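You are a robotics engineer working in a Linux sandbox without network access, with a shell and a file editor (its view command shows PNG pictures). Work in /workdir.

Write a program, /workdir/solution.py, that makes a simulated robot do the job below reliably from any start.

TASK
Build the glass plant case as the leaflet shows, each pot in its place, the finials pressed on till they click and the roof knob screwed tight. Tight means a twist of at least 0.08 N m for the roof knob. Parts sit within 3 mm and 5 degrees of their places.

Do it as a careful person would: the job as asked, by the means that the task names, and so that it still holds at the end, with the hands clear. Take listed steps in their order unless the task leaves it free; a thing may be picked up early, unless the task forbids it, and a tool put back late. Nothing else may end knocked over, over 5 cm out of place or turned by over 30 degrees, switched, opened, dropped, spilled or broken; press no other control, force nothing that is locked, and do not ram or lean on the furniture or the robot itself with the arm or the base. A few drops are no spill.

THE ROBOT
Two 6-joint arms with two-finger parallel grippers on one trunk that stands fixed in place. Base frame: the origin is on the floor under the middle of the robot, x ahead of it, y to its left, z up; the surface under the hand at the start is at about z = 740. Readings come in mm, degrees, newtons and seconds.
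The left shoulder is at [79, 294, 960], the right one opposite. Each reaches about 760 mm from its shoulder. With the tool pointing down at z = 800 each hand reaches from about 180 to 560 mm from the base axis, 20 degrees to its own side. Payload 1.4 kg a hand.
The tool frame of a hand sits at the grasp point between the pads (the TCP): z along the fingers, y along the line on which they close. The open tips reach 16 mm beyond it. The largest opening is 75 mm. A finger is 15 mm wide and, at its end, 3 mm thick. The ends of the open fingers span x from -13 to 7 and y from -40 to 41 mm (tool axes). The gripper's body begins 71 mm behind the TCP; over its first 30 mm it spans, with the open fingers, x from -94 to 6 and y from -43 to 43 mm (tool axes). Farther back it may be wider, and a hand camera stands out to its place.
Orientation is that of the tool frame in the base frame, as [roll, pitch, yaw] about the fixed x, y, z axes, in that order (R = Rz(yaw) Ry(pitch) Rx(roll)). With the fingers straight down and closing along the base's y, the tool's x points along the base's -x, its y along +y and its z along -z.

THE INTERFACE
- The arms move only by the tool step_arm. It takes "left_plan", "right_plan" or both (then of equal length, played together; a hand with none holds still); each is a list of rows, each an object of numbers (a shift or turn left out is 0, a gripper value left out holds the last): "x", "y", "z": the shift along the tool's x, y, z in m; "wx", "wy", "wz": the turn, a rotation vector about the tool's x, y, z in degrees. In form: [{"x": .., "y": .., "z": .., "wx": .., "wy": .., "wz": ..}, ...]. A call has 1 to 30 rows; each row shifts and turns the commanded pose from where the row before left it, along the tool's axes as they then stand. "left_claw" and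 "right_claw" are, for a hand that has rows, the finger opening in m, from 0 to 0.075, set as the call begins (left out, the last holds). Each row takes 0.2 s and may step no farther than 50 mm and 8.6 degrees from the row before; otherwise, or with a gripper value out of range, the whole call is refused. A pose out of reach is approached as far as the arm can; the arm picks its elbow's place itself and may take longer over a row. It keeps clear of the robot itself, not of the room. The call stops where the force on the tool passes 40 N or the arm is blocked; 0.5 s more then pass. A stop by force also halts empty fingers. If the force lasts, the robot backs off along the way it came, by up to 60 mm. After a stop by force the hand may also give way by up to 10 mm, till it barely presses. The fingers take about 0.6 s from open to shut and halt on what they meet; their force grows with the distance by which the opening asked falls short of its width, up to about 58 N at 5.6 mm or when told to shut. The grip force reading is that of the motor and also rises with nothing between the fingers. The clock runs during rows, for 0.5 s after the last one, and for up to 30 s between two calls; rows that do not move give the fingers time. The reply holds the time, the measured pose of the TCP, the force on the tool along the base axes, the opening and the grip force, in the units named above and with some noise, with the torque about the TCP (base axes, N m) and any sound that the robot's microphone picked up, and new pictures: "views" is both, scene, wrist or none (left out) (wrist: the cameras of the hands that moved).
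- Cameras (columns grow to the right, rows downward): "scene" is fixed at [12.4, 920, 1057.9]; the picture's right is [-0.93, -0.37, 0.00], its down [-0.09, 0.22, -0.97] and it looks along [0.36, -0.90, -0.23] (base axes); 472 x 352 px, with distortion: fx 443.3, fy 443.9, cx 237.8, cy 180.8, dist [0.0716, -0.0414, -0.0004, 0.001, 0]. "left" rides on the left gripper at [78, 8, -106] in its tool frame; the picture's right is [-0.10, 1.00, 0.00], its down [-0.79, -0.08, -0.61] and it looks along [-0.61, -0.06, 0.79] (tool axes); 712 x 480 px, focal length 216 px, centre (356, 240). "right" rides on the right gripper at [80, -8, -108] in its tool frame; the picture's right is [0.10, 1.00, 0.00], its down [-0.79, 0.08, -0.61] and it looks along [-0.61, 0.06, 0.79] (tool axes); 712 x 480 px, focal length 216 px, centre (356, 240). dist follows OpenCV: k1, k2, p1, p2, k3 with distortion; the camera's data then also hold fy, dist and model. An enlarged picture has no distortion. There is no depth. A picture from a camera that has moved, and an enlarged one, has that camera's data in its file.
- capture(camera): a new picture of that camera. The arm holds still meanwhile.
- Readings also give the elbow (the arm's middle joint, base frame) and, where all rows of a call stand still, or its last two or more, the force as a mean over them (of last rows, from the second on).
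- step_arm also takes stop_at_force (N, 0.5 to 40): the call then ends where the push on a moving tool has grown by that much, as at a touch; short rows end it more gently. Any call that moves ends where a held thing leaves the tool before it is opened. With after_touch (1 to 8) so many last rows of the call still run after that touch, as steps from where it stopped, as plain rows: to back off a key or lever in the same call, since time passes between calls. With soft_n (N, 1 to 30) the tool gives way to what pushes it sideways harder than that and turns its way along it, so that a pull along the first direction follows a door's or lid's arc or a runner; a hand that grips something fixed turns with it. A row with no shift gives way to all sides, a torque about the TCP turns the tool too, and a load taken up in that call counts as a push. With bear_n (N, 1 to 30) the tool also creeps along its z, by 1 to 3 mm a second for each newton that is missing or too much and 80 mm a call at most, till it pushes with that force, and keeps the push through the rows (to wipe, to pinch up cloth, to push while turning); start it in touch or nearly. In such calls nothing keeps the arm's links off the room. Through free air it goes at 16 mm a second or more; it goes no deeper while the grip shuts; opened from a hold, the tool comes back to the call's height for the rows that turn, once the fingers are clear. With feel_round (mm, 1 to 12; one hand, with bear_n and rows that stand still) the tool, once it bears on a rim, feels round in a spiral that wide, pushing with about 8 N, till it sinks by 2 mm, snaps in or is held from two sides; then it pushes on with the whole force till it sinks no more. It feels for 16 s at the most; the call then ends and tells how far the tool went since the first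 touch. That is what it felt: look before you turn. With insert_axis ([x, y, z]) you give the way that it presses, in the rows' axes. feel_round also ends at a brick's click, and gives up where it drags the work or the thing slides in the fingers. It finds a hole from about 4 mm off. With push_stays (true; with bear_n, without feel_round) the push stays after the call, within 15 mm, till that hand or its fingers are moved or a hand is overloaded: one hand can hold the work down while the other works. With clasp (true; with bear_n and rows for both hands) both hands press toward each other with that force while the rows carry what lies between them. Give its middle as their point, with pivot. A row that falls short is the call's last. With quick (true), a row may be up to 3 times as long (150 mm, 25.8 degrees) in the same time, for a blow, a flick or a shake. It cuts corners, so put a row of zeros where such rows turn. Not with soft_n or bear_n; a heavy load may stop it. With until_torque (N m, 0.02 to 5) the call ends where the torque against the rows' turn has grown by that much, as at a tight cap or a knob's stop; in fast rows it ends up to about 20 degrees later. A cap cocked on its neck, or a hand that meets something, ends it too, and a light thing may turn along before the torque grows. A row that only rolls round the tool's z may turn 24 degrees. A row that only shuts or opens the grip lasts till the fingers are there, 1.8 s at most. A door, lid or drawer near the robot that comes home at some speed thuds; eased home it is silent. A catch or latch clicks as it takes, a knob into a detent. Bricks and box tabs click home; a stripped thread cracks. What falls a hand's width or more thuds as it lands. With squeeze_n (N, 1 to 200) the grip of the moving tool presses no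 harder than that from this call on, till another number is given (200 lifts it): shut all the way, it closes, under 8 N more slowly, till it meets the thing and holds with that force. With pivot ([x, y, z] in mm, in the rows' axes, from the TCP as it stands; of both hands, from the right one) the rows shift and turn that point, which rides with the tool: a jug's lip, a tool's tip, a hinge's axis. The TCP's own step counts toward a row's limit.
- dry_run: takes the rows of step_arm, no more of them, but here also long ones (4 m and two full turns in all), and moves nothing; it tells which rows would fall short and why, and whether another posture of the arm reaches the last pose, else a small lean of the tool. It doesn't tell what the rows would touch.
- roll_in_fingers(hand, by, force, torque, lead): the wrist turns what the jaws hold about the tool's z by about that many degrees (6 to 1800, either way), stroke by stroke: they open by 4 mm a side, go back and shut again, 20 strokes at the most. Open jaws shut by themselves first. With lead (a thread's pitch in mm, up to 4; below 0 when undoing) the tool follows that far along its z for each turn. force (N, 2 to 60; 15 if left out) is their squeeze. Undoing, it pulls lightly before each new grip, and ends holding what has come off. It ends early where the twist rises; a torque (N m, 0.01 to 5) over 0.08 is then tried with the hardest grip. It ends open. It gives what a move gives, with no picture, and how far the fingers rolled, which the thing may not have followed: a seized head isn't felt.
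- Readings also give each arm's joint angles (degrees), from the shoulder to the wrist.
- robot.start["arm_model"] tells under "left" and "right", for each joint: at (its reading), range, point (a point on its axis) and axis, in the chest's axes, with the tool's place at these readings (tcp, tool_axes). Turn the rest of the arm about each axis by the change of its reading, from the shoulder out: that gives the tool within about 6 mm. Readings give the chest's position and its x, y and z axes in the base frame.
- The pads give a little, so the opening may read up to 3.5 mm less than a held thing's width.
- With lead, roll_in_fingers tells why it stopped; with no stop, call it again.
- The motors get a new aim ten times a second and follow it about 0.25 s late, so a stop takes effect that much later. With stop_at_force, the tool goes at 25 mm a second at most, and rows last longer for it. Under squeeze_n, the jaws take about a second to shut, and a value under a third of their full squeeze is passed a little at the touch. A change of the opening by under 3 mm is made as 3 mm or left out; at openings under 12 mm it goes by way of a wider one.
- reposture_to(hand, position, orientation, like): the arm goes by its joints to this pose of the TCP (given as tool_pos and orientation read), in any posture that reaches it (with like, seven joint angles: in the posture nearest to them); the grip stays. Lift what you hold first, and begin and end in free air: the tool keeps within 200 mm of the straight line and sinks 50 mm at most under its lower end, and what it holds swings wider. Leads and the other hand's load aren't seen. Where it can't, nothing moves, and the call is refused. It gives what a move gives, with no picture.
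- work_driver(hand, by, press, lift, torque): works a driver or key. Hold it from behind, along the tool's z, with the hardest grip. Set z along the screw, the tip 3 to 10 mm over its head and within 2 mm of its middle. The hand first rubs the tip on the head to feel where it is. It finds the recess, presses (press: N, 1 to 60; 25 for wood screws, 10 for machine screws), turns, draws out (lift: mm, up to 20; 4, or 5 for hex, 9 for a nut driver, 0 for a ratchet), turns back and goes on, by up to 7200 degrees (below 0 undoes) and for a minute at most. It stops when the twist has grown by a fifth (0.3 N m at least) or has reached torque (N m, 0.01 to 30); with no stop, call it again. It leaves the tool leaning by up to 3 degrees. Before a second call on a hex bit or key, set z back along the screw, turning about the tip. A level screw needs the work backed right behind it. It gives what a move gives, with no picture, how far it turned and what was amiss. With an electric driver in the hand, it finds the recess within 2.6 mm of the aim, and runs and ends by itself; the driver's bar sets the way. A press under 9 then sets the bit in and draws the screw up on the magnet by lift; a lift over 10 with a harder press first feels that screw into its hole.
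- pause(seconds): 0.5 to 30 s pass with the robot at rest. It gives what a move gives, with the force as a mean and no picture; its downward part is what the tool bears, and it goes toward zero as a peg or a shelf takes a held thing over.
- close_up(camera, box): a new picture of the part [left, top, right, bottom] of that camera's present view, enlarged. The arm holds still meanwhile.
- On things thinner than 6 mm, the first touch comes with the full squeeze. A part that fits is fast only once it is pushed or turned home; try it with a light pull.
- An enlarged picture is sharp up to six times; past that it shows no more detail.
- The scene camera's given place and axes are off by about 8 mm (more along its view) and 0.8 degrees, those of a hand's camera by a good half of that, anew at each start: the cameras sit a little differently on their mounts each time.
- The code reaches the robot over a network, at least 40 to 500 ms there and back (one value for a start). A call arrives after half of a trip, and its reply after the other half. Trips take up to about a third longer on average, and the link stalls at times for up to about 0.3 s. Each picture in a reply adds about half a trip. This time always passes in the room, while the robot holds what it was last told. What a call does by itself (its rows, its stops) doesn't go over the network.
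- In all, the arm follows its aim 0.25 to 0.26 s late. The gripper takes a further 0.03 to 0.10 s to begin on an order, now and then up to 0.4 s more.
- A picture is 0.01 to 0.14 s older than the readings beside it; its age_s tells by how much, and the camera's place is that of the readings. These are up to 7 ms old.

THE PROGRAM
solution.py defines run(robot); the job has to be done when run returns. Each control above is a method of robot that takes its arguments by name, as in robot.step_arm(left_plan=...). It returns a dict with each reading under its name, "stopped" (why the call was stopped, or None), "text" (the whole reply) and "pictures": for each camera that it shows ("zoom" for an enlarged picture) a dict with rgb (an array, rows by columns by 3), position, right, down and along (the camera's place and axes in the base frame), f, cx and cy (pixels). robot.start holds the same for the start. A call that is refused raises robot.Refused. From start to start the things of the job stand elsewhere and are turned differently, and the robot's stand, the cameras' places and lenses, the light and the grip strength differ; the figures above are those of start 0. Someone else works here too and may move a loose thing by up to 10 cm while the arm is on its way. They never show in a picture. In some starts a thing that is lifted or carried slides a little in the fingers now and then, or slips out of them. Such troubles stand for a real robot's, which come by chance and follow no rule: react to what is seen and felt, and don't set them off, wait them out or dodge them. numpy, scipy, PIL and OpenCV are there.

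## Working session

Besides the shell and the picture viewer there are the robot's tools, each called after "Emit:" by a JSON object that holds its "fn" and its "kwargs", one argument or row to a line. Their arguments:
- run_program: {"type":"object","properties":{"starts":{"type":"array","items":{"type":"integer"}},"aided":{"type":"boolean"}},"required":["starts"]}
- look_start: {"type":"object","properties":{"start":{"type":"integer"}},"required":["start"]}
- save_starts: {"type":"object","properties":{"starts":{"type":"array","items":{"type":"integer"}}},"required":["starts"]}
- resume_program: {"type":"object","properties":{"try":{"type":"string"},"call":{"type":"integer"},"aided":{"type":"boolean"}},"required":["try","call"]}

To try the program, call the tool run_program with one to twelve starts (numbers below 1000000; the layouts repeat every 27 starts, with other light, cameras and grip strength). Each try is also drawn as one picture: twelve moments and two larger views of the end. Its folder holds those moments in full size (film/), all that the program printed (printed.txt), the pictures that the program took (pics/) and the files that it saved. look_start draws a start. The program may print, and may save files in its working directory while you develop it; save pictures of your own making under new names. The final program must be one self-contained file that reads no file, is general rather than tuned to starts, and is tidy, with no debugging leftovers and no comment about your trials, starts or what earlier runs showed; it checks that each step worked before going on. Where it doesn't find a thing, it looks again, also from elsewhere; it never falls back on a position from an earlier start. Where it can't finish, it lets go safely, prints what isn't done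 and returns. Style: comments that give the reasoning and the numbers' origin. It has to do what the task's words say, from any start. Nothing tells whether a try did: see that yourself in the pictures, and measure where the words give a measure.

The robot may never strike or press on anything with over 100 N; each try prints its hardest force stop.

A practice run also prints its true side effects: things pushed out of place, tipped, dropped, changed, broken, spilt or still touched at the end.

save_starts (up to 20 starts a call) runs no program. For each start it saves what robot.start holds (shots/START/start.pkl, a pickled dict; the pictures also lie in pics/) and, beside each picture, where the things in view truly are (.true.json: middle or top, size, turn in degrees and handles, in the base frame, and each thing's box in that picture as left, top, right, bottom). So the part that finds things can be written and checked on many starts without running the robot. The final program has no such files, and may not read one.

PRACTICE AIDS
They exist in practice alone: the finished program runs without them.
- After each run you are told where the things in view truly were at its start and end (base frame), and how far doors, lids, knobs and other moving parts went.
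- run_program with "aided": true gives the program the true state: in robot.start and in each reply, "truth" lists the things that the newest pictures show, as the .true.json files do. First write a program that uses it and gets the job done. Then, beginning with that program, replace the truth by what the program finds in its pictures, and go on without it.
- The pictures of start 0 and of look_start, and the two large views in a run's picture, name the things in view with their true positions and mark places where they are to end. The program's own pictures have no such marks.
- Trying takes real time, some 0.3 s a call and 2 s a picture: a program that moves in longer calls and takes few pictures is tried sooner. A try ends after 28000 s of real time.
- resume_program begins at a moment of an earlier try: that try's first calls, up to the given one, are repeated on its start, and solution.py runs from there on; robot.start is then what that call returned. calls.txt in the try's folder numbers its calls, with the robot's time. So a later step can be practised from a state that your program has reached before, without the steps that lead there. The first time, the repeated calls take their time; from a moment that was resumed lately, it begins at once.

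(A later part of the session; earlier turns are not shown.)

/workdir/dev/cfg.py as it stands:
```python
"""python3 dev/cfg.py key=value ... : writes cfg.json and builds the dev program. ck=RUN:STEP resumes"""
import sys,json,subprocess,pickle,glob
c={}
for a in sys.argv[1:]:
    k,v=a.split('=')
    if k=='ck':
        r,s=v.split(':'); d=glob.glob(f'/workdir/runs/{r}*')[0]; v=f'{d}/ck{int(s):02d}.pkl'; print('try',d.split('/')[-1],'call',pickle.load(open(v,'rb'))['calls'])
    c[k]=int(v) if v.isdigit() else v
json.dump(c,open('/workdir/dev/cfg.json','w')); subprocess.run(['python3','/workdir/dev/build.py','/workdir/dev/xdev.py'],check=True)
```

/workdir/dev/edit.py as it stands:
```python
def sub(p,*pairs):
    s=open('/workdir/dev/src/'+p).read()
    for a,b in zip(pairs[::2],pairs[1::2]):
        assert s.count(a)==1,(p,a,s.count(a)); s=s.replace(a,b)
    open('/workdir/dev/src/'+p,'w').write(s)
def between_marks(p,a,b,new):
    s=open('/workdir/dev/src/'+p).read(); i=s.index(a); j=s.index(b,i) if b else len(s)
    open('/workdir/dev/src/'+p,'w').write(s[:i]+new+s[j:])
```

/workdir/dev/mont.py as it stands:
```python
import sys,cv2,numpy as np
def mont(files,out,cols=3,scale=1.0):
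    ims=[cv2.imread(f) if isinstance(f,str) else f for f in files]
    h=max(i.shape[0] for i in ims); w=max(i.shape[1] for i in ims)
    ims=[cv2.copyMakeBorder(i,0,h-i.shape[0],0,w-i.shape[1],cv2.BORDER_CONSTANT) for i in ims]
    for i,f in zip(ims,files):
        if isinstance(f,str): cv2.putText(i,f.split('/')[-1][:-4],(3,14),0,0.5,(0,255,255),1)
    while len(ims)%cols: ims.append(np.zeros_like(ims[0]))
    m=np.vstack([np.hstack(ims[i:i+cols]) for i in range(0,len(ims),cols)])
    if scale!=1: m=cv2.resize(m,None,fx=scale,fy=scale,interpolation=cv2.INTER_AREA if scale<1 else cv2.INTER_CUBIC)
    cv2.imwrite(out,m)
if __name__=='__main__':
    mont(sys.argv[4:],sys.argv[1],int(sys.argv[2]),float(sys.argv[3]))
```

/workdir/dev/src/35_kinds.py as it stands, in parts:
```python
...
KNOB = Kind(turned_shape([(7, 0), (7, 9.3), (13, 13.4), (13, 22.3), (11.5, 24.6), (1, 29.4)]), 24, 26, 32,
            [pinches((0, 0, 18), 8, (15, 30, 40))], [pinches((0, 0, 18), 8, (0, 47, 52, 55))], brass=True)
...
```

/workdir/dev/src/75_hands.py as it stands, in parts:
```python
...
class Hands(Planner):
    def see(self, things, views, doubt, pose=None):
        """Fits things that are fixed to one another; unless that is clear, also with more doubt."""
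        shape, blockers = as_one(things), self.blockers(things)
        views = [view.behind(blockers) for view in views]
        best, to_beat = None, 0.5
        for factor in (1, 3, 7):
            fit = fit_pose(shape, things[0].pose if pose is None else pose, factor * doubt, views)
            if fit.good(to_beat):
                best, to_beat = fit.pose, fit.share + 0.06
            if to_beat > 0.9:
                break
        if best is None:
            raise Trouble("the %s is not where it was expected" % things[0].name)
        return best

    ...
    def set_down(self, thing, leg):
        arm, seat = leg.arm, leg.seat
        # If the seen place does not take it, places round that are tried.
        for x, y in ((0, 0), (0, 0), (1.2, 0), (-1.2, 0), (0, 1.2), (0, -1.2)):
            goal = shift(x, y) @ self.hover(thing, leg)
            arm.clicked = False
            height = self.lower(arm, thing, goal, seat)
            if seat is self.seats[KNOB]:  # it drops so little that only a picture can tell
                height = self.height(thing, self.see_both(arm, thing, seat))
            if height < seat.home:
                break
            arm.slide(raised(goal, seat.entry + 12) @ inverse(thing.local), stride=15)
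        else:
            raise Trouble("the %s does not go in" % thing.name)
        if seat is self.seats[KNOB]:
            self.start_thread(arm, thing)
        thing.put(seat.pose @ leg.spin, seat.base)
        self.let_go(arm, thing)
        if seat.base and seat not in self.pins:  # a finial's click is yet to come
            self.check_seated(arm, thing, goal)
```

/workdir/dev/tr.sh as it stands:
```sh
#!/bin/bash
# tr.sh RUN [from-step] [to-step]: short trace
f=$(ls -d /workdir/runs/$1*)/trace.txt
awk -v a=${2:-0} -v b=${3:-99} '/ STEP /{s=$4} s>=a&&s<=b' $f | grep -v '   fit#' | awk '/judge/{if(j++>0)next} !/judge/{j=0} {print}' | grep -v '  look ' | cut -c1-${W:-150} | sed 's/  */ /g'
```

Emit:
{"fn": "resume_program", "kwargs": {
  "try": "034_start28",
  "call": 673
}}

```text
start 28: the program ran to its end; ended at 1214 s after 77 calls; force stops 0; side effects: none; picture: runs/035_start28/film.png
truly, at the start (base frame, mm): case plinth middle [476.0, 82.0, 752.0], turned -86.0 degrees; pot grid middle [374.0, 293.0, 758.0], turned 84.0 degrees; orange thumb pot middle [317.0, 131.0, 773.0], turned 7.0 degrees; blue thumb pot middle [462.0, 464.0, 773.0], turned 61.0 degrees; yellow thumb pot middle [280.0, 257.0, 773.0], turned 53.0 degrees; white thumb pot middle [355.0, 420.0, 773.0], turned -143.0 degrees; corner post middle [438.0, -280.0, 819.0], turned -113.0 degrees; corner post middle [480.0, -297.0, 819.0], turned -113.0 degrees; corner post middle [523.0, -315.0, 819.0], turned -113.0 degrees; corner post middle [565.0, -333.0, 819.0], turned -113.0 degrees; short pane middle [491.0, 303.0, 799.0], turned -73.0 degrees; short pane middle [525.0, 314.0, 799.0], turned -73.0 degrees; long pane middle [560.0, 324.0, 799.0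], turned -73.0 degrees; long pane middle [594.0, 335.0, 799.0], turned -73.0 degrees; top frame middle [372.0, -128.0, 745.0], turned -90.0 degrees; glazed roof middle [569.0, -125.0, 775.0], turned 88.0 degrees
truly, at the end (base frame, mm): case plinth middle [355.0, 72.0, 752.0], turned -89.0 degrees; pot grid middle [356.0, 71.0, 764.0], turned 91.0 degrees; orange thumb pot middle [378.0, 107.0, 779.0], turned 163.0 degrees; blue thumb pot middle [377.0, 35.0, 779.0], turned -162.0 degrees; yellow thumb pot middle [334.0, 106.0, 779.0], turned 104.0 degrees; white thumb pot middle [334.0, 35.0, 779.0], turned -5.0 degrees; corner post middle [409.0, 152.0, 821.0], turned 1.0 degrees; corner post middle [299.0, 151.0, 821.0], turned 1.0 degrees; corner post middle [411.0, -8.0, 821.0], turned -90.0 degrees; corner post middle [301.0, -9.0, 821.0], turned 1.0 degrees; short pane middle [355.0, 152.0, 818.0], turned 0.0 degrees; short pane middle [357.0, -8.0, 818.0], turned 0.0 degrees; long pane middle [300.0, 72.0, 818.0], turned -90.0 degrees; long pane middle [410.0, 73.0, 818.0], turned -90.0 degrees; top frame middle [355.0, 72.0, 879.0], turned -90.0 degrees; glazed roof middle [355.0, 72.0, 912.0], turned 89.0 degrees
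reached step 24 calls 750 real 1443 cpu 6
```

```bash
cd /workdir; dev/tr.sh 035 | head -90
```

```text
[0 1180s] begin 01:10:08
[673 1180s] STEP 23 the knob
[673 1180s] leg knob left from [362. 509. 767.] lean 15 to [351. 72. 971.] lean 15 plinth
[674 1182s] mv 17 at [ 227.21 -509. 1010.04] lag [2.24 0.91 0.04] rot 0.7 F [ 1.3 -1.4 0.6] w 29.2 Tz 0.01
[675 1184s] mv 12 at [363.38 508.06 873.68] lag [ 1.42 -1.41 -0.99] rot 0.2 F [-0.1 -1.1 1.1] w 23.8 Tz 0.0
[676 1184s] judge knob 0.88 [362.04 508.08 738.5 ] [0.49 0.38 0.11]
[677 1185s] mv 6 at [352.16 508.23 795.58] lag [ 0.63 0.16 -1.9 ] rot 0.6 F [ 1.7 1.3 -1.3] w 39.8 Tz -0.01
[679 1186s] mv 2 at [351.26 509.66 796.54] lag [ 0.74 0.77 -2.97] rot 0.2 F [ 0.5 -0.4 -1.9] w 39.8 Tz 0.0
[680 1187s] mv 4 at [359.23 509.54 767.21] lag [ 0.41 0.51 -1.39] rot 0.2 F [-1.3 -1.8 -0.3] w 39.8 Tz 0.02
[681 1188s] mv 1 at [359.13 509.54 766.82] lag [ 0.31 0.5 -1.79] rot 0.2 F [-0.4 -1. 1.3] w 24.1 Tz 0.01
[682 1189s] mv 5 at [359.2 508.94 794.21] lag [ 0.35 -0.12 -3.39] rot 0.2 F [ 0.7 2.4 -1.8] w 24.1 Tz 0.03
[683 1192s] mv 18 at [350.44 73.62 981.3 ] lag [-0.95 1.15 -3.56] rot 0.5 F [-1.6 1.5 -0.9] w 24.1 Tz -0.05
[685 1194s] rel seat [-1.26 4.6 11.07]
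[686 1196s] mv 3 at [353.9 75.76 974.58] lag [-1.1 1.36 -2.63] rot 0.2 F [-0.9 0.4 -0.6] w 24.1 Tz 0.02
[687 1196s] mv 2 at [355.54 74.36 976.65] lag [-0.24 0.92 -2.39] rot 0.5 F [-1.4 1.2 -1.3] w 24.1 Tz 0.03
[688 1197s] mv 2 at [355.97 74.46 977.47] lag [ 0.56 1. -1.95] rot 0.2 F [-1.9 2.9 -0.5] w 24.1 Tz -0.05
[689 1198s] mv 2 at [355.97 74.46 977.57] lag [ 1.24 1.03 -1.67] rot 0.2 F [-0.9 1.4 -1.4] w 24.1 Tz 0.01
[690 1199s] mv 2 at [354.95 74.96 975.9 ] lag [ 0.9 1.58 -3.08] rot 0.5 F [ 1.6 -1.1 0.2] w 24.1 Tz -0.02
[691 1199s] mv 2 at [354.35 74.77 976.35] lag [ 0.26 1.76 -3.54] rot 0.3 F [ 0.3 1. -1.2] w 24.1 Tz 0.02
[692 1201s] mv 3 at [354.6 75.15 970.26] lag [ 0.23 2.31 -0.64] rot 0.4 F [ 4.1 -3.9 9.1] w 24.1 Tz 0.0
[692 1201s] lowered h 0.1 lag -0.6 F [ 4.1 -3.9 9.1]
[694 1203s] rel seat [ 0.64 -1.04 -0.01]
[694 1203s] first turn from [ 38.92 20.41 81.09 72.18 104.95 68.13]
[696 1218s] mv 35 at [358.09 77.47 969.75] lag [-1.12 0.2 -1.14] rot 0.6 F [ 3.8 -2.8 5.7] w 24.1 Tz 0.04
[696 1218s] first turn done, joints [ 36.81 22.92 77.74 82.88 74.19 -113.55] F [ 3.8 -2.8 5.7] Tz 0.04
[698 1221s] rel seat [-0.75 1.33 -0.93]
[698 1221s] knob rel seat [ -0.75 1.33 -0.93 0.43 0.4 -179.37]
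[699 1224s] mv 2 at [358.22 76.68 969.75] lag [ 0.28 0.46 -1.09] rot 0.1 F [ 0.9 -0.3 3.4] w 24.1 Tz 0.0
[700 1225s] ! step_arm None ['left hand out of reach, approached as far as the arm can: row 6 (row 6: joint 4 at its end (1 is at the shoulder); sho
[700 1225s] mv 7 at [363.97 79.35 989.37] lag [ -1.55 -2.56 -11.09] rot 0.2 F [-1.2 0.6 0. ] w 46.2 Tz -0.03
[702 1229s] mv 27 at [343.73 62.15 996.9 ] lag [-1.55 0.03 -0.31] rot 0.4 F [-2.3 2.5 -1. ] w 40.1 Tz -0.04
[704 1231s] mv 2 at [349.64 64.58 997.14] lag [-0.78 -1.14 0.21] rot 0.3 F [-1.2 1.4 -0.2] w 40.1 Tz 0.06
[705 1231s] mv 4 at [354.22 73.62 965.12] lag [-0.64 0.9 -0.91] rot 0.1 F [ 1.1 -2. 1.3] w 40.1 Tz -0.01
[706 1233s] mv 1 at [354.4 74.12 966. ] lag [-0.46 1.4 -0.03] rot 0.3 F [-0.1 -0.4 0. ] w 24.5 Tz 0.0
[707 1235s] mv 1 at [354.41 74.02 966. ] lag [-0.46 1.3 -0.03] rot 0.3 F [-0.7 -0.2 0.6] w 24.5 Tz -0.01
[708 1244s] mv 21 at [355.56 81.23 965.36] lag [-1. -3.15 1.83] rot 1.8 F [-1.9 0.3 3.3] w 24.5 Tz 0.02
[709 1248s] mv 24 at [353.71 73.53 964.69] lag [-1.18 0.83 -1.32] rot 0.5 F [-3.3 3.5 -2.5] w 34.7 Tz -0.06
[710 1250s] mv 1 at [353.9 73.64 965.08] lag [-0.98 0.93 -0.94] rot 0.5 F [ 3. -1.7 1.1] w 24.5 Tz -0.01
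[711 1259s] mv 21 at [354.56 81.12 964.88] lag [-1.99 -3.26 1.35] rot 1.8 F [-1.4 0.6 1.5] w 24.5 Tz 0.06
[712 1263s] mv 24 at [353.59 73.73 964.78] lag [-1.29 1.03 -1.24] rot 0.5 F [-0.6 1.2 -0.8] w 35.4 Tz 0.0
[713 1264s] mv 1 at [353.88 74.13 964.88] lag [-1. 1.43 -1.13] rot 0.5 F [0.5 0.5 0. ] w 24.5 Tz 0.0
[714 1272s] mv 21 at [353.77 81.01 964.89] lag [-2.78 -3.37 1.37] rot 1.7 F [-1.5 -0.2 2.2] w 24.5 Tz 0.05
[715 1276s] mv 24 at [354.99 73.44 964.67] lag [ 0.11 0.74 -1.34] rot 0.5 F [-1.1 1.9 -0.9] w 35.4 Tz -0.03
[716 1278s] mv 1 at [354.49 73.53 964.88] lag [-0.39 0.83 -1.14] rot 0.4 F [ 1.4 -0.3 0.3] w 24.5 Tz 0.02
[717 1287s] mv 21 at [355.28 80.42 964.78] lag [-1.28 -3.96 1.25] rot 1.9 F [-1.5 -0.6 2. ] w 24.5 Tz 0.02
[718 1290s] mv 24 at [353. 73.6 965.69] lag [-1.88 0.9 -0.33] rot 0.4 F [-1.2 1.1 -0.3] w 34.3 Tz -0.03
[719 1291s] mv 1 at [352.91 73.41 965.19] lag [-1.98 0.7 -0.82] rot 0.3 F [-1.2 1.5 -1.3] w 24.5 Tz 0.02
[720 1300s] mv 21 at [354.65 81.61 965.19] lag [-1.91 -2.76 1.66] rot 1.7 F [-1.5 0. 2. ] w 24.5 Tz 0.07
[721 1303s] mv 24 at [353.29 74.02 964.99] lag [-1.6 1.31 -1.03] rot 0.4 F [-0.8 0.5 -0.1] w 34.7 Tz -0.06
[722 1305s] mv 1 at [353.18 74.11 964.99] lag [-1.7 1.41 -1.03] rot 0.4 F [ 0.9 0.3 -0.2] w 24.5 Tz 0.0
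[723 1313s] mv 21 at [354.16 81.19 965.2 ] lag [-2.4 -3.18 1.68] rot 1.8 F [ 3.6 -2.8 4.1] w 24.5 Tz 0.02
[724 1317s] mv 24 at [353.16 74.6 965.19] lag [-1.73 1.9 -0.82] rot 0.7 F [-1.8 1.4 -0.2] w 35.4 Tz -0.01
[725 1318s] mv 1 at [354.06 74.5 965.89] lag [-0.82 1.8 -0.13] rot 0.5 F [-0.6 0.2 0.4] w 24.5 Tz -0.01
[726 1327s] mv 21 at [354.24 81.88 965.69] lag [-2.32 -2.49 2.16] rot 2.0 F [-0.8 -1.4 3.3] w 24.5 Tz 0.0
[727 1332s] mv 24 at [352.16 74.78 966.19] lag [-2.72 2.08 0.18] rot 0.5 F [-1.2 1. -0.6] w 35.4 Tz -0.04
[728 1334s] mv 1 at [352.4 73.7 965.98] lag [-2.48 1. -0.03] rot 0.5 F [-0.8 1.5 -0.2] w 24.5 Tz -0.02
[729 1343s] mv 21 at [354.17 80.37 965.78] lag [-2.38 -4. 2.26] rot 2.3 F [-2.7 -0.5 3.9] w 24.5 Tz 0.04
[730 1346s] mv 24 at [351.75 75.17 965.61] lag [-3.13 2.47 -0.4 ] rot 0.4 F [-1.5 1.4 -0.8] w 35.4 Tz 0.0
[731 1348s] mv 1 at [352.78 74.39 965.89] lag [-2.11 1.69 -0.12] rot 0.4 F [ 3.2 -1.8 1.3] w 24.5 Tz -0.02
[732 1356s] mv 21 at [354.22 81.95 965.22] lag [-2.34 -2.42 1.69] rot 2.3 F [-2.8 -0.5 3.1] w 24.5 Tz 0.09
[733 1362s] mv 24 at [351.92 75.95 967.1 ] lag [-2.96 3.25 1.09] rot 0.7 F [-1.5 -0.2 0.1] w 35.4 Tz 0.0
[734 1365s] mv 1 at [353.06 75.08 967.19] lag [-1.83 2.38 1.17] rot 0.6 F [ 3.5 -2.3 2.4] w 24.5 Tz -0.04
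[735 1374s] mv 21 at [353.77 80.45 966.67] lag [-2.79 -3.93 3.15] rot 2.5 F [-2.7 -1.2 4.8] w 24.5 Tz 0.06
[736 1379s] mv 24 at [352.02 76.36 965.94] lag [-2.86 3.65 -0.08] rot 0.4 F [-1. 1. -0.8] w 35.4 Tz 0.03
[737 1380s] mv 1 at [352.71 76.07 966.3 ] lag [-2.17 3.37 0.28] rot 0.6 F [ 3.2 -3.3 2.2] w 24.5 Tz -0.02
[738 1390s] mv 21 at [353.26 80.97 965.68] lag [-3.29 -3.4 2.15] rot 2.1 F [-3.1 -0.2 2.7] w 24.5 Tz 0.07
[739 1395s] mv 24 at [352.13 75.97 965.72] lag [-2.76 3.26 -0.3 ] rot 0.4 F [-0.8 1. 1. ] w 35.4 Tz -0.01
[740 1396s] mv 1 at [353.02 75.98 965.61] lag [-1.87 3.27 -0.41] rot 0.6 F [-1.8 2.7 -0.1] w 24.5 Tz -0.03
[741 1406s] mv 21 at [353.82 82.14 965.73] lag [-2.73 -2.23 2.2 ] rot 2.2 F [-2.6 -0.2 0.5] w 24.5 Tz 0.06
[742 1412s] mv 24 at [353.14 75.77 966.12] lag [-1.75 3.07 0.11] rot 0.3 F [ 1.4 -1.4 1.1] w 35.4 Tz 0.03
[743 1414s] mv 1 at [352.94 75.48 966.11] lag [-1.94 2.77 0.1 ] rot 0.4 F [ 2.3 -1.7 1.2] w 24.5 Tz 0.0
[744 1423s] mv 21 at [353.14 81.83 966.14] lag [-3.42 -2.55 2.62] rot 2.2 F [-0.5 -1.7 1.3] w 24.5 Tz 0.02
[745 1429s] mv 24 at [351.33 75.84 966.42] lag [-3.56 3.14 0.4 ] rot 0.6 F [-2.3 1.4 -0.6] w 35.4 Tz -0.01
[746 1430s] mv 1 at [352.06 74.96 966.41] lag [-2.83 2.26 0.39] rot 0.5 F [-2.1 2.4 0.3] w 24.5 Tz -0.01
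[747 1435s] ! step_arm stopped in row 6 (left hand): the torque grew by the amount asked; the commanded pose is now the measured one ['stopped in ro
[747 1435s] mv 21 at [353.35 75.47 966.2 ] lag [-0.03 0.02 0.01] rot 0.0 F [-1.1 1.4 0.2] w 24.5 Tz -0.04
[748 1439s] mv 7 at [353.63 75.45 966.24] lag [ 0.65 -0.65 0.05] rot 3.1 F [ 1. -1.4 1.8] w 24.5 Tz 0.46
[749 1441s] mv 3 at [354.35 74.96 966.34] lag [0.25 0.16 0.47] rot 0.3 F [-0.3 0.7 0.7] w 24.5 Tz 0.11
[750 1443s] mv 7 at [344.13 73.83 995.92] lag [-1.84 0.35 -1.26] rot 0.5 F [-1.7 1. -0.2] w 46.2 Tz 0.01
[750 1443s] STEP 24 end
```

View /workdir/runs/035_start28/film.png

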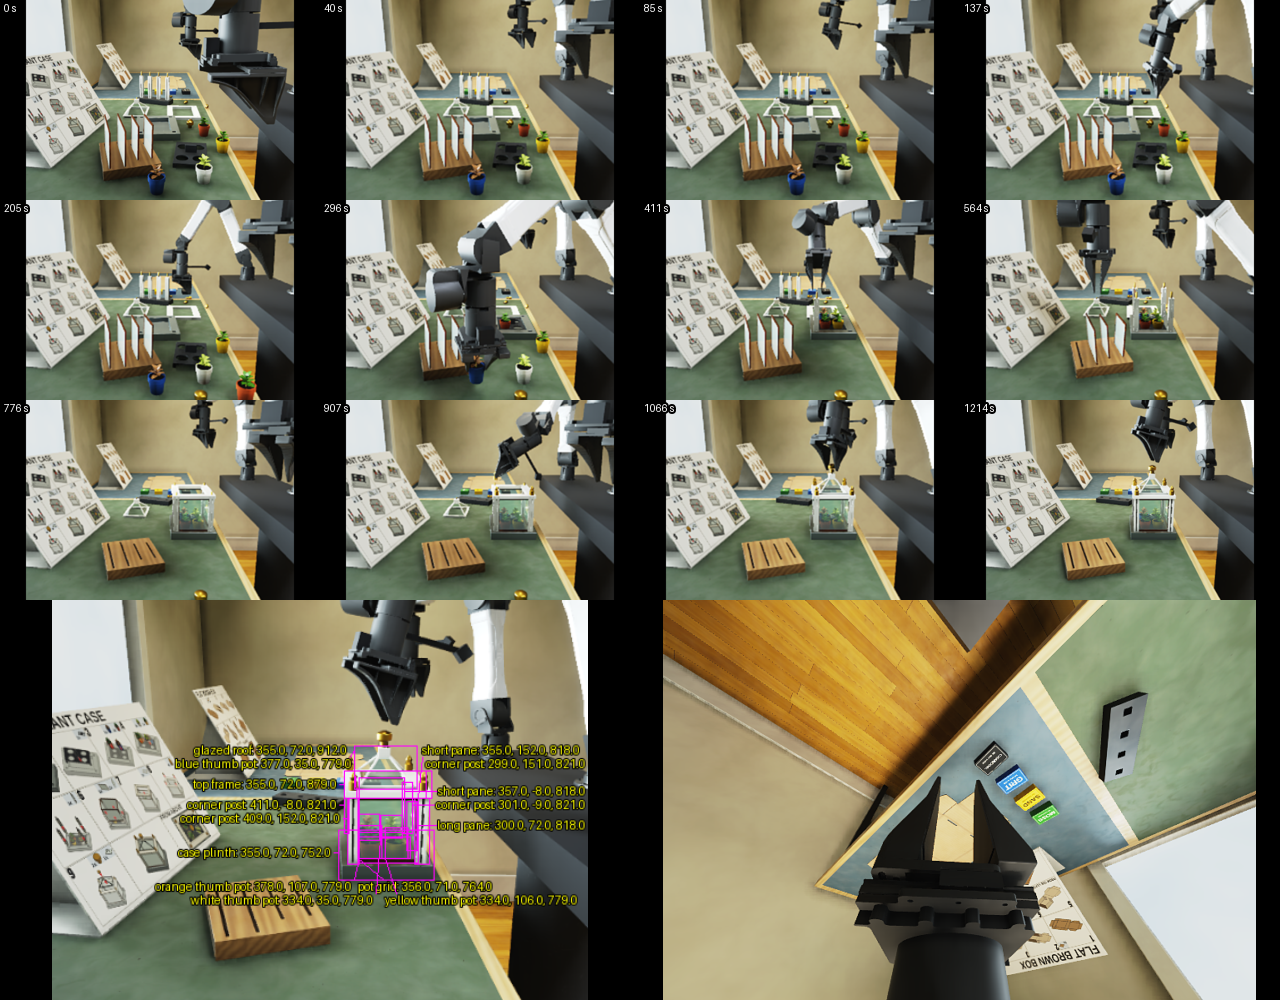

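```bash
cd /workdir; grep '!' runs/035*/trace.txt | cut -c1-600; grep -v 'mv ' runs/035*/trace.txt | sed -n '20,50p' | cut -c1-150; cat runs/035*/printed.txt | tail -5; ls runs/035*/film
```

```text
[700 1225s]   ! step_arm None ['left hand out of reach, approached as far as the arm can: row 6 (row 6: joint 4 at its end (1 is at the shoulder); short by 10.0 mm and 0.0 degrees)']
[747 1435s]   ! step_arm stopped in row 6 (left hand): the torque grew by the amount asked; the commanded pose is now the measured one ['stopped in row 6 (left hand): the torque grew by the amount asked; the commanded pose is now the measured one']
[694 1203s]   first turn from [ 38.92  20.41  81.09  72.18 104.95  68.13]
[696 1218s]   first turn done, joints [  36.81   22.92   77.74   82.88   74.19 -113.55] F [ 3.8 -2.8  5.7] Tz 0.04
[698 1221s]    fit#12 knob(held) sh 0.88 n 126 su 0.4 d [-0.29 -0.17 -0.35 -0.08  0.25 -0.  ] sd [0.12 0.2  0.16 0.27 0.27 0.6 ]
[698 1221s]    fit#13 roof sh 0.64 n 292 su 3.2 d [ 3.56  2.65  0.68 -0.22  0.11  0.01] sd [0.09 0.12 0.14 0.07 0.05 0.06]
[698 1221s]    fit#14 roof sh 0.65 n 295 su 1.1 d [ 3.55  2.66  0.7  -0.24  0.16 -0.  ] sd [0.09 0.12 0.14 0.07 0.06 0.06]
[698 1221s]    fit#15 roof sh 0.62 n 280 su 0.7 d [ 4.37  2.24 -0.22 -0.33 -1.57  0.3 ] sd [0.11 0.15 0.18 0.06 0.07 0.08]
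[698 1221s]    rel seat [-0.75  1.33 -0.93]
[698 1221s]   knob rel seat [  -0.75    1.33   -0.93    0.43    0.4  -179.37]
[700 1225s]   ! step_arm None ['left hand out of reach, approached as far as the arm can: row 6 (row 6: joint 4 at its end (1 is at the shoulder); sho
[701 1226s]    fit#16 knob sh 0.88 n 97 su 2.3 d [-2.3  -0.72 -0.69 -0.16  0.3  -0.01] sd [0.14 0.22 0.19 0.33 0.31 0.71]
[703 1230s]    fit#17 knob sh 0.69 n 74 su 2.8 d [ 4.51  3.4   0.3   0.29  0.31 -0.1 ] sd [0.22 0.19 0.25 0.33 0.33 1.11]
[703 1230s]    fit#18 knob sh 0.70 n 75 su 1.1 d [ 5.03  4.09 -0.68  0.09  0.3  -0.09] sd [0.23 0.21 0.27 0.36 0.36 3.33]
[703 1230s]    fit#19 knob sh 0.81 n 89 su 0.4 d [ 4.81  3.84 -0.27  0.31  0.44 -0.32] sd [0.21 0.21 0.26 0.36 0.35 7.78]
[747 1435s]   ! step_arm stopped in row 6 (left hand): the torque grew by the amount asked; the commanded pose is now the measured one ['stopped in ro
[750 1443s] STEP 24 end
reached step 24 calls 750 real 1443 cpu 6
00_0s.png
01_40s.png
02_85s.png
03_137s.png
04_205s.png
05_296s.png
06_411s.png
07_564s.png
08_776s.png
09_907s.png
10_1066s.png
11_1214s.png
```

```bash
cd /workdir; awk '/ STEP /{s=$4} s==15' runs/034*/trace.txt | sed -n '8,60p' | cut -c1-140 | sed 's/  */ /g'; grep 'fit#' runs/034*/trace.txt | awk '{print $4,$6}' | sort | awk '{n[$1]++; s[$1]=s[$1]" "$2} END{for(k in n)print k,s[k]}' | cut -c1-200
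```

```text
[432 1016s] judge pane rack 0.93 [530.37 324.74 740.97] None
[432 1016s] leg pane left from [478. 311. 819.] lean 23 to [347. 155. 838.] lean 23 plinth
[434 1018s] look [530. 325. 752.]
[434 1019s] judge pane rack 0.93 [530.18 324.99 740.97] None
[436 1022s] fit#103 pane sh 0.91 n 178 su 1.7 d [-0.38 -1.59 -0.28 -1.42 3.54 0.31] sd [1.46 0.14 0.67 0.08 0.28 0.06]
[444 1042s] fit#104 pane(held) sh 0.84 n 203 su 0.8 d [-1.11 -0.05 0.66 -0. 0.54 -0. ] sd [0.2 0.04 0.53 0.05 0.33 0.05]
[444 1042s] fit#105 plinth sh 0.82 n 545 su 1.3 d [-0.08 0.57 1.31 0.06 0.16 0.2 ] sd [0.07 0.11 0.16 0.05 0.04 0.05]
[444 1042s] fit#106 plinth sh 0.82 n 545 su 0.5 d [-0.11 0.56 1.35 0.06 0.17 0.21] sd [0.07 0.11 0.16 0.05 0.04 0.05]
[444 1042s] fit#107 plinth sh 0.81 n 544 su 0.2 d [-0.11 0.56 1.36 0.07 0.17 0.22] sd [0.07 0.11 0.16 0.05 0.04 0.05]
[462 1090s] lowered h -2.3 lag 1.6 F [-2.2 1.9 10.4]
[465 1100s] fit#108 pane sh 0.77 n 60 su 0.7 d [ 0.16 -0.16 0.47 0.31 -0.08 -0.02] sd [1.19 0.56 0.88 0.31 0.61 0.24]
[465 1100s] fit#109 pane sh 0.65 n 52 su 1.1 d [ 0.64 -1.91 2.62 -0.79 -0.24 -0.15] sd [3.6 0.8 2.21 0.48 1.81 0.29]
[465 1100s] fit#110 pane sh 0.86 n 145 su 2.5 d [-16.94 -0.1 7.89 0.13 0.46 0.03] sd [2.44 0.24 1. 0.09 0.47 0.1 ]
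[465 1100s] TROUBLE the pane does not sit in its place
[465 1100s] leg pane left from [331. 155. 847.] lean 22 to [347. 155. 838.] lean 23 plinth
[467 1104s] look [354. 75. 752.]
[467 1104s] judge plinth 0.96 [352.93 73.51 739.97] None
[469 1108s] fit#111 pane sh 0.76 n 135 su 1.7 d [ 3.38 2.01 0. 0.14 -0.11 -0.11] sd [0.2 0.17 0.24 0.1 0.09 0.1 ]
[469 1108s] fit#112 pane sh 0.79 n 144 su 0.7 d [ 1.82 2.27 -1.09 0.29 0.87 0.01] sd [0.21 0.17 0.24 0.1 0.09 0.1 ]
[469 1108s] fit#113 pane sh 0.77 n 146 su 0.2 d [ 1.68 1.81 0.71 0.05 -0.71 -0.32] sd [0.2 0.16 0.24 0.1 0.09 0.09]
[477 1127s] fit#114 pane(held) sh 0.57 n 137 su 3.1 d [ 4.8 0.47 -1.16 -0.23 -2.37 -0.1 ] sd [1.35 0.04 0.88 0.06 0.69 0.09]
[477 1128s] fit#115 pane(held) sh 0.77 n 186 su 3.4 d [15.39 0.58 -3.86 -0.14 -3.5 0.24] sd [0.41 0.06 1.19 0.07 0.58 0.06]
[477 1128s] fit#116 pane(held) sh 0.80 n 192 su 2.0 d [14.08 0.39 -9.25 -0.02 -0.09 0.02] sd [0.43 0.05 1.17 0.06 0.61 0.05]
[477 1128s] fit#117 plinth sh 0.86 n 533 su 2.6 d [2.02 3.47 0.66 0.22 0.26 0.3 ] sd [0.07 0.1 0.14 0.04 0.04 0.04]
[480 1134s] fit#118 pane(held) sh 0.83 n 192 su 1.2 d [-0.32 -0.01 -1.2 0.05 0.76 -0.05] sd [0.87 0.04 0.82 0.06 0.58 0.08]
[480 1134s] fit#119 pane(held) sh 0.88 n 207 su 1.4 d [-1.41 -0.11 -4.35 0.1 2.82 -0.18] sd [0.3 0.04 0.9 0.06 0.46 0.05]
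[480 1134s] fit#120 pane(held) sh 0.88 n 210 su 0.7 d [-1.29 -0.12 -4.86 0.11 3.07 -0.19] sd [0.31 0.04 0.91 0.06 0.47 0.05]
[480 1134s] fit#121 plinth sh 0.88 n 593 su 2.2 d [1.57 2.57 1.09 0.06 0.21 0.34] sd [0.06 0.1 0.15 0.04 0.03 0.04]
[494 1179s] lowered h 1.4 lag 4.8 F [-9.3 1.9 23.8]
[497 1188s] fit#122 pane sh 0.88 n 68 su 1.2 d [ 0.12 -0.77 0.35 0.25 -0.05 -0.62] sd [1.23 0.43 0.92 0.24 0.62 0.17]
orange  sh sh sh sh sh sh sh sh sh sh sh sh sh
knob(held)  0.76 0.76 0.76 0.78 0.78 0.78 0.87
grid  0.89 0.91
frame(held)  0.86
roof(held)  0.76 0.76 0.76
pane(held)  0.57 0.77 0.80 0.80 0.80 0.81 0.81 0.83 0.83 0.83 0.84 0.88 0.88 0.90
finial  0.80 0.80 0.80 0.81 0.82 0.82 0.83 0.83 0.84 0.85 0.86 0.86 0.95 0.98 0.99
yellow  sh sh sh
white  sh sh sh sh sh sh sh sh sh
post(held)  0.79 0.83 0.84 0.85 0.85 0.86
plinth  0.64 0.67 0.68 0.68 0.69 0.70 0.81 0.82 0.82 0.82 0.82 0.82 0.82 0.82 0.83 0.86 0.88 0.89 0.90 0.94 0.95 0.96 0.98 0.99 0.99 1.00
frame  0.79 0.80 0.81 0.81 0.81 0.81 0.83 0.83 0.84 0.85 0.87 0.88 0.94 0.98
knob  0.08 0.18 0.19 0.20 0.22 0.37 0.80 0.80 0.80 0.91
roof  0.32 0.52 0.53 0.53 0.55 0.55 0.72 0.72 0.72 0.89
post  0.83 0.84 0.84 0.84 0.84 0.84 0.85 0.87 0.89 0.90 0.90 0.91 0.96
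finial(held)  0.58 0.65 0.72 0.75 0.76 0.82 0.83 0.86 0.89 0.90 0.93 0.95
pane  0.65 0.75 0.76 0.76 0.77 0.77 0.78 0.79 0.80 0.80 0.80 0.81 0.86 0.86 0.88 0.88 0.89 0.91 0.91 0.95 0.96
grid(held)  0.84
blue  sh sh sh sh sh sh sh sh sh
```

```bash
cd /workdir/dev; python3 mont.py /tmp/m.png 2 1 ../runs/034*/f108.jpg ../runs/034*/f110.jpg ../runs/034*/f122.jpg ../runs/034*/f111.jpg
```

```text
(no output)
```

View /tmp/m.png

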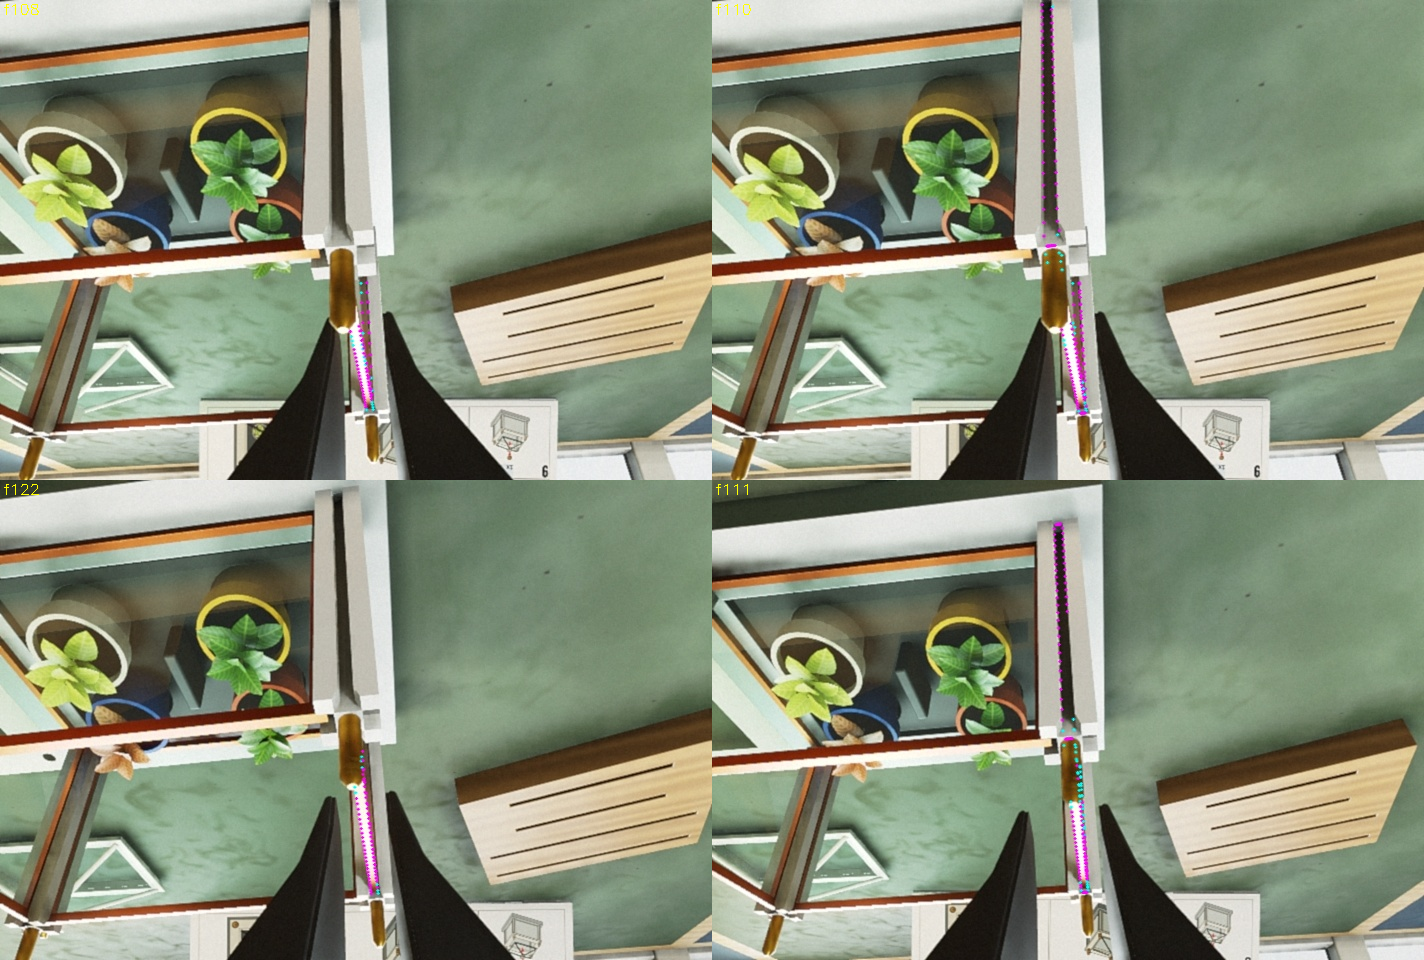

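```bash
cd /workdir/dev; cat > /tmp/e.py <<'EOF'
from edit import *
sub('75_hands.py','''                best, to_beat = fit.pose, fit.share + 0.06
            if to_beat > 0.9:
                break
''','''                best, to_beat = fit.pose, fit.share + 0.06
                if fit.share > (0.65 if fit.surprise < 1.8 else 0.84):
                    break
''','''        if seat.base and seat not in self.pins:  # a finial's click is yet to come
''','''        if seat.base and seat not in (*self.pins, self.seats[KNOB]):  # those are yet to be made fast
''')
EOF
./py /tmp/e.py; cd ..; python3 dev/cfg.py halt=10
```

```text
(no output)
```

Emit:
{"fn": "run_program", "kwargs": {
  "starts": [48]
}}

```text
start 48: the program ran to its end; ended at 1277 s after 772 calls; force stops 0; side effects: case knob is still touched; picture: runs/036_start48/film.png
truly, at the start (base frame, mm): case plinth middle [516.0, 116.0, 752.0], turned -174.0 degrees; pot grid middle [329.0, 232.0, 758.0], turned -83.0 degrees; orange thumb pot middle [305.0, 455.0, 773.0], turned 23.0 degrees; blue thumb pot middle [443.0, 417.0, 773.0], turned -42.0 degrees; yellow thumb pot middle [429.0, 303.0, 773.0], turned -105.0 degrees; white thumb pot middle [680.0, 406.0, 773.0], turned 42.0 degrees; corner post middle [522.0, -321.0, 819.0], turned -68.0 degrees; corner post middle [565.0, -304.0, 819.0], turned -68.0 degrees; corner post middle [607.0, -287.0, 819.0], turned -68.0 degrees; corner post middle [650.0, -269.0, 819.0], turned -68.0 degrees; short pane middle [506.0, 334.0, 799.0], turned -87.0 degrees; short pane middle [542.0, 337.0, 799.0], turned -87.0 degrees; long pane middle [578.0, 339.0, 799.0], turned -87.0 degrees; long pane middle [614.0, 341.0, 799.0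], turned -87.0 degrees; top frame middle [387.0, -145.0, 745.0], turned 94.0 degrees; glazed roof middle [580.0, -73.0, 775.0], turned -140.0 degrees
truly, at the end (base frame, mm): case plinth middle [425.0, 57.0, 752.0], turned -165.0 degrees; pot grid middle [425.0, 57.0, 764.0], turned -165.0 degrees; orange thumb pot middle [466.0, 45.0, 779.0], turned 11.0 degrees; blue thumb pot middle [397.0, 27.0, 779.0], turned 96.0 degrees; yellow thumb pot middle [453.0, 87.0, 779.0], turned 62.0 degrees; white thumb pot middle [384.0, 70.0, 779.0], turned 104.0 degrees; corner post middle [489.0, 131.0, 821.0], turned -75.0 degrees; corner post middle [517.0, 25.0, 821.0], turned -75.0 degrees; corner post middle [334.0, 90.0, 821.0], turned -75.0 degrees; corner post middle [363.0, -17.0, 821.0], turned -75.0 degrees; short pane middle [349.0, 36.0, 818.0], turned -75.0 degrees; short pane middle [503.0, 77.0, 818.0], turned -75.0 degrees; long pane middle [412.0, 110.0, 818.0], turned 15.0 degrees; long pane middle [441.0, 4.0, 818.0], turned -165.0 degrees; top frame middle [426.0, 58.0, 879.0], turned 15.0 degrees; glazed roof middle [427.0, 57.0, 912.0], turned -165.0 degrees
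step 23 the knob call 772 e "solution.py", line 2070, in hover
    goal = self.see_both(arm, thing, seat) @ leg.spin
           ~~~~~~~~~~~~~^^^^^^^^^^^^^^^^^^
  File "solution.py", line 2514, in g
    try: r=f(self,*a,**k)
           ~^^^^^^^^^^^^^
  File "solution.py", line 2063, in see_both
    return self.see(guides, views, table_doubt(known, views[0], 1.0)) @ inverse(known) @ seat.pose
           ~~~~~~~~^^^^^^^^^^^^^^^^^^^^^^^^^^^^^^^^^^^^^^^^^^^^^^^^^^
  File "solution.py", line 2514, in g
    try: r=f(self,*a,**k)
           ~^^^^^^^^^^^^^
  File "solution.py", line 1946, in see
    raise Trouble("the %s is not where it was expected" % things[0].name)
<run_path>.Trouble: the roof is not where it was expected
```

```bash
cd /workdir; W=125 dev/tr.sh 036 | grep -v 'judge.* 0\.[789]' | head -150
```

```text
[0 0s] begin 01:17:25
[0 0s] STEP 0 finding the parts
[61 97s] find pane rack True [547. 345.]
[61 100s] find post stand True [ 581. -286.]
[61 102s] find leaflet True [759. 155.]
[61 104s] find frame True [ 376. -140.]
[61 106s] find roof True [571. -63.]
[61 108s] find grid True [315. 237.]
[65 121s] find pot True [427. 423.] [415. 309.] [288. 461.] [663. 416.]
[67 125s] judge knob 0.36 [312.75 31.38 737.42] [0.57 0.35 0.1 ]
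[69 129s] judge knob 0.33 [176.54 691.5 739.97] [0.45 0.34 0.2 ]
[73 135s] find knob False [0. 0.]
[75 139s] judge knob 0.32 [726.09 33.51 742.99] [0.42 0.33 0.24]
[75 139s] find knob False [0. 0.]
[77 142s] judge knob 0.69 [412.45 301.17 738.75] [0.49 0.34 0.17]
[77 142s] find knob False [0. 0.]
[79 145s] find knob False [0. 0.]
[81 148s] find knob False [0. 0.]
[83 152s] find knob False [0. 0.]
[85 155s] find knob False [0. 0.]
[87 159s] judge knob 0.34 [220.44 213.12 740.35] [0.45 0.36 0.18]
[91 164s] find knob False [0. 0.]
[93 167s] find knob True [315. 36.]
[98 182s] find finial True [ 339. -368.] [253. -61.] [ 260. -203.] [ 717. -142.]
[98 182s] STEP 1 bringing the plinth within reach
[98 189s] leg plinth left from [421. 96. 766.] lean 0 to [325. 17. 766.] lean 0 table
[98 190s] leg knob left from [315. 38. 767.] lean 15 to [338. 560. 767.] lean 15 table
[98 192s] leg knob left from [315. 38. 767.] lean 15 to [353. 544. 767.] lean 15 table
[114 220s] lowered h 0.5 lag 5.5 F [-0.6 -0.6 19.3]
[129 244s] no leg
[129 244s] STEP 2 the grid
[129 244s] leg grid left from [314. 237. 773.] lean 8 to [412. 64. 779.] lean 8 plinth
[151 269s] lowered h -2.3 lag 8.1 F [-0.3 -0.2 13.9]
[154 272s] STEP 3 the orange pot
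[154 272s] leg orange pot left from [288. 461. 782.] lean 0 to [453. 51. 788.] lean 0 plinth
[168 289s] lowered h -0.2 lag 6.7 F [ 1.9 -1.1 7.8]
[171 292s] STEP 4 the blue pot
[171 292s] leg blue pot left from [427. 423. 782.] lean 0 to [384. 32. 788.] lean 0 plinth
[173 295s] judge blue pot 0.64 [425.63 422.96 740.68] [0.23 0.29 0.47]
[186 316s] lowered h -0.3 lag 6.4 F [ 0.2 -2.1 8.7]
[189 319s] STEP 5 the yellow pot
[189 320s] leg yellow pot left from [415. 309. 782.] lean 0 to [441. 94. 788.] lean 0 plinth
[204 338s] lowered h -0.7 lag 6.3 F [ 0.7 1.5 10. ]
[207 341s] STEP 6 the white pot
[221 358s] leg white pot left from [657. 418. 781.] lean 40 to [ 291. -264. 781.] lean 40 table
[236 380s] lowered h -0.1 lag 8.7 F [-2.3 4.6 4.7]
[238 383s] leg white pot right from [ 293. -270. 782.] lean 0 to [372. 74. 788.] lean 0 plinth
[254 403s] lowered h -0.7 lag 5.2 F [2.1 4.1 8.2]
[257 406s] STEP 7 the posts
[257 407s] STEP 8 the posts
[257 407s] leg post right from [ 518. -313. 857.] lean 46 to [475. 137. 859.] lean 46 plinth
[276 431s] lowered h -1.5 lag 4.8 F [-3.6 -4.3 6.9]
[279 435s] STEP 9 the posts
[279 435s] leg post right from [ 557. -297. 857.] lean 36 to [504. 31. 859.] lean 36 plinth
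[296 455s] lowered h 13.2 lag 11.2 F [-0.5 0.3 8.7]
[310 471s] lowered h -2.4 lag 5.3 F [-2.9 -1.8 10.1]
[313 474s] STEP 10 the posts
[313 474s] leg post right from [ 600. -280. 857.] lean 24 to [321. 94. 859.] lean 24 plinth
[333 498s] lowered h -2.1 lag 6.9 F [-1.5 -1.4 10.8]
[336 502s] STEP 11 the posts
[336 502s] leg post right from [ 642. -263. 857.] lean 36 to [350. -12. 859.] lean 36 plinth
[353 523s] lowered h -0.9 lag 4.6 F [-2.5 -0.8 13.1]
[356 528s] STEP 12 the panes
[356 528s] leg pane left from [523. 342. 819.] lean 19 to [423. 9. 838.] lean 19 plinth
[391 575s] lowered h -2.4 lag 5.5 F [-1.3 0.7 9.2]
[394 580s] STEP 13 the panes
[394 580s] leg pane left from [487. 347. 819.] lean 19 to [394. 115. 838.] lean 19 plinth
[420 615s] lowered h -1.1 lag 3.9 F [ 0.9 -1.1 9.6]
[423 619s] STEP 14 the panes
[423 619s] leg pane left from [451. 344. 819.] lean 23 to [489. 88. 838.] lean 23 plinth
[451 657s] lowered h -2.9 lag 6.0 F [ 1.6 -0.7 9.8]
[454 661s] STEP 15 the panes
[469 678s] leg pane left from [488. 340. 819.] lean 23 to [334. 45. 838.] lean 23 plinth
[497 718s] lowered h -2.4 lag 7.6 F [-0.7 0.7 17. ]
[500 722s] STEP 16 the frame
[500 723s] STEP 17 the frame
[500 723s] leg frame right from [ 322. -152. 758.] lean 30 to [391. 114. 892.] lean 30 plinth
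[522 749s] lowered h -1.1 lag 3.2 F [1.5 3.6 7.7]
[525 754s] STEP 18 the finials
[525 756s] leg finial right from [ 260. -203. 759.] lean 15 to [464. 140. 899.] lean 75 plinth
[544 782s] lowered h 1.0 lag 7.1 F [ 0. -0.8 3.3]
[546 786s] leg finial left from [472. 138. 904.] lean 15 to [472. 137. 904.] lean 15 plinth
[556 802s] ! step_arm None ['heard: snap']
[558 805s] STEP 19 the finials
[558 807s] leg finial right from [ 339. -368. 757.] lean 0 to [ 341. -228. 757.] lean 0 table
[571 822s] lowered h -0.7 lag 6.2 F [ 0.1 -0.6 12.1]
[573 825s] leg finial right from [ 341. -232. 758.] lean 31 to [497. 23. 902.] lean 59 plinth
[587 843s] lowered h 1.2 lag 6.8 F [-3. -0.8 3.6]
[589 848s] leg finial left from [499. 34. 904.] lean 30 to [501. 36. 904.] lean 30 plinth
[602 865s] ! step_arm None ['heard: snap']
[604 869s] STEP 20 the finials
[604 870s] leg finial right from [257. -63. 758.] lean 31 to [311. 89. 902.] lean 59 plinth
[620 892s] lowered h 1.3 lag 5.6 F [ 0.4 -0.6 4.1]
[622 896s] leg finial left from [319. 96. 904.] lean 15 to [319. 97. 904.] lean 15 plinth
[632 908s] ! step_arm None ['heard: snap']
[634 911s] STEP 21 the finials
[634 912s] leg finial right from [ 699. -142. 758.] lean 46 to [ 320. -240. 758.] lean 46 table
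[647 930s] lowered h 3.5 lag 4.3 F [-2. -2.7 10.2]
[649 932s] leg finial left from [ 330. -216. 757.] lean 50 to [341. -14. 907.] lean 40 plinth
[668 957s] lowered h 2.3 lag 7.6 F [-1.1 -0.2 4.2]
[670 960s] leg finial right from [348. -14. 904.] lean 15 to [348. -14. 904.] lean 15 plinth
[678 974s] ! step_arm None ['heard: snap']
[680 978s] STEP 22 the roof
[680 978s] leg roof right from [567. -67. 807.] lean 30 to [407. 61. 944.] lean 30 plinth
[702 1002s] lowered h -0.7 lag 5.1 F [1.2 1.6 7.4]
[705 1007s] STEP 23 the knob
[705 1007s] leg knob left from [350. 546. 767.] lean 30 to [408. 60. 971.] lean 30 plinth
[717 1021s] TROUBLE the roof is not where it was expected
[719 1024s] leg knob left from [404. 140. 946.] lean 29 to [409. 61. 971.] lean 30 plinth
[730 1036s] lowered h -0.3 lag 6.2 F [ 0.3 -0.8 7.9]
[732 1038s] TROUBLE the roof is not where it was expected
[735 1044s] leg knob left from [351. 66. 952.] lean 15 to [409. 61. 971.] lean 30 plinth
[744 1054s] lowered h -0.1 lag 6.5 F [-0.4 -1. 9.5]
[746 1056s] TROUBLE the roof is not where it was expected
[749 1062s] leg knob left from [403. 141. 947.] lean 29 to [409. 61. 971.] lean 30 plinth
[752 1066s] TROUBLE the roof is not where it was expected
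[754 1069s] leg knob left from [403. 141. 946.] lean 28 to [408. 60. 971.] lean 30 plinth
[757 1073s] TROUBLE the roof is not where it was expected
[759 1076s] leg knob left from [403. 141. 947.] lean 29 to [409. 60. 971.] lean 30 plinth
[766 1085s] lowered h 0.2 lag 6.7 F [ 0. -2. 9.4]
[772 1092s] TROUBLE the roof is not where it was expected
```

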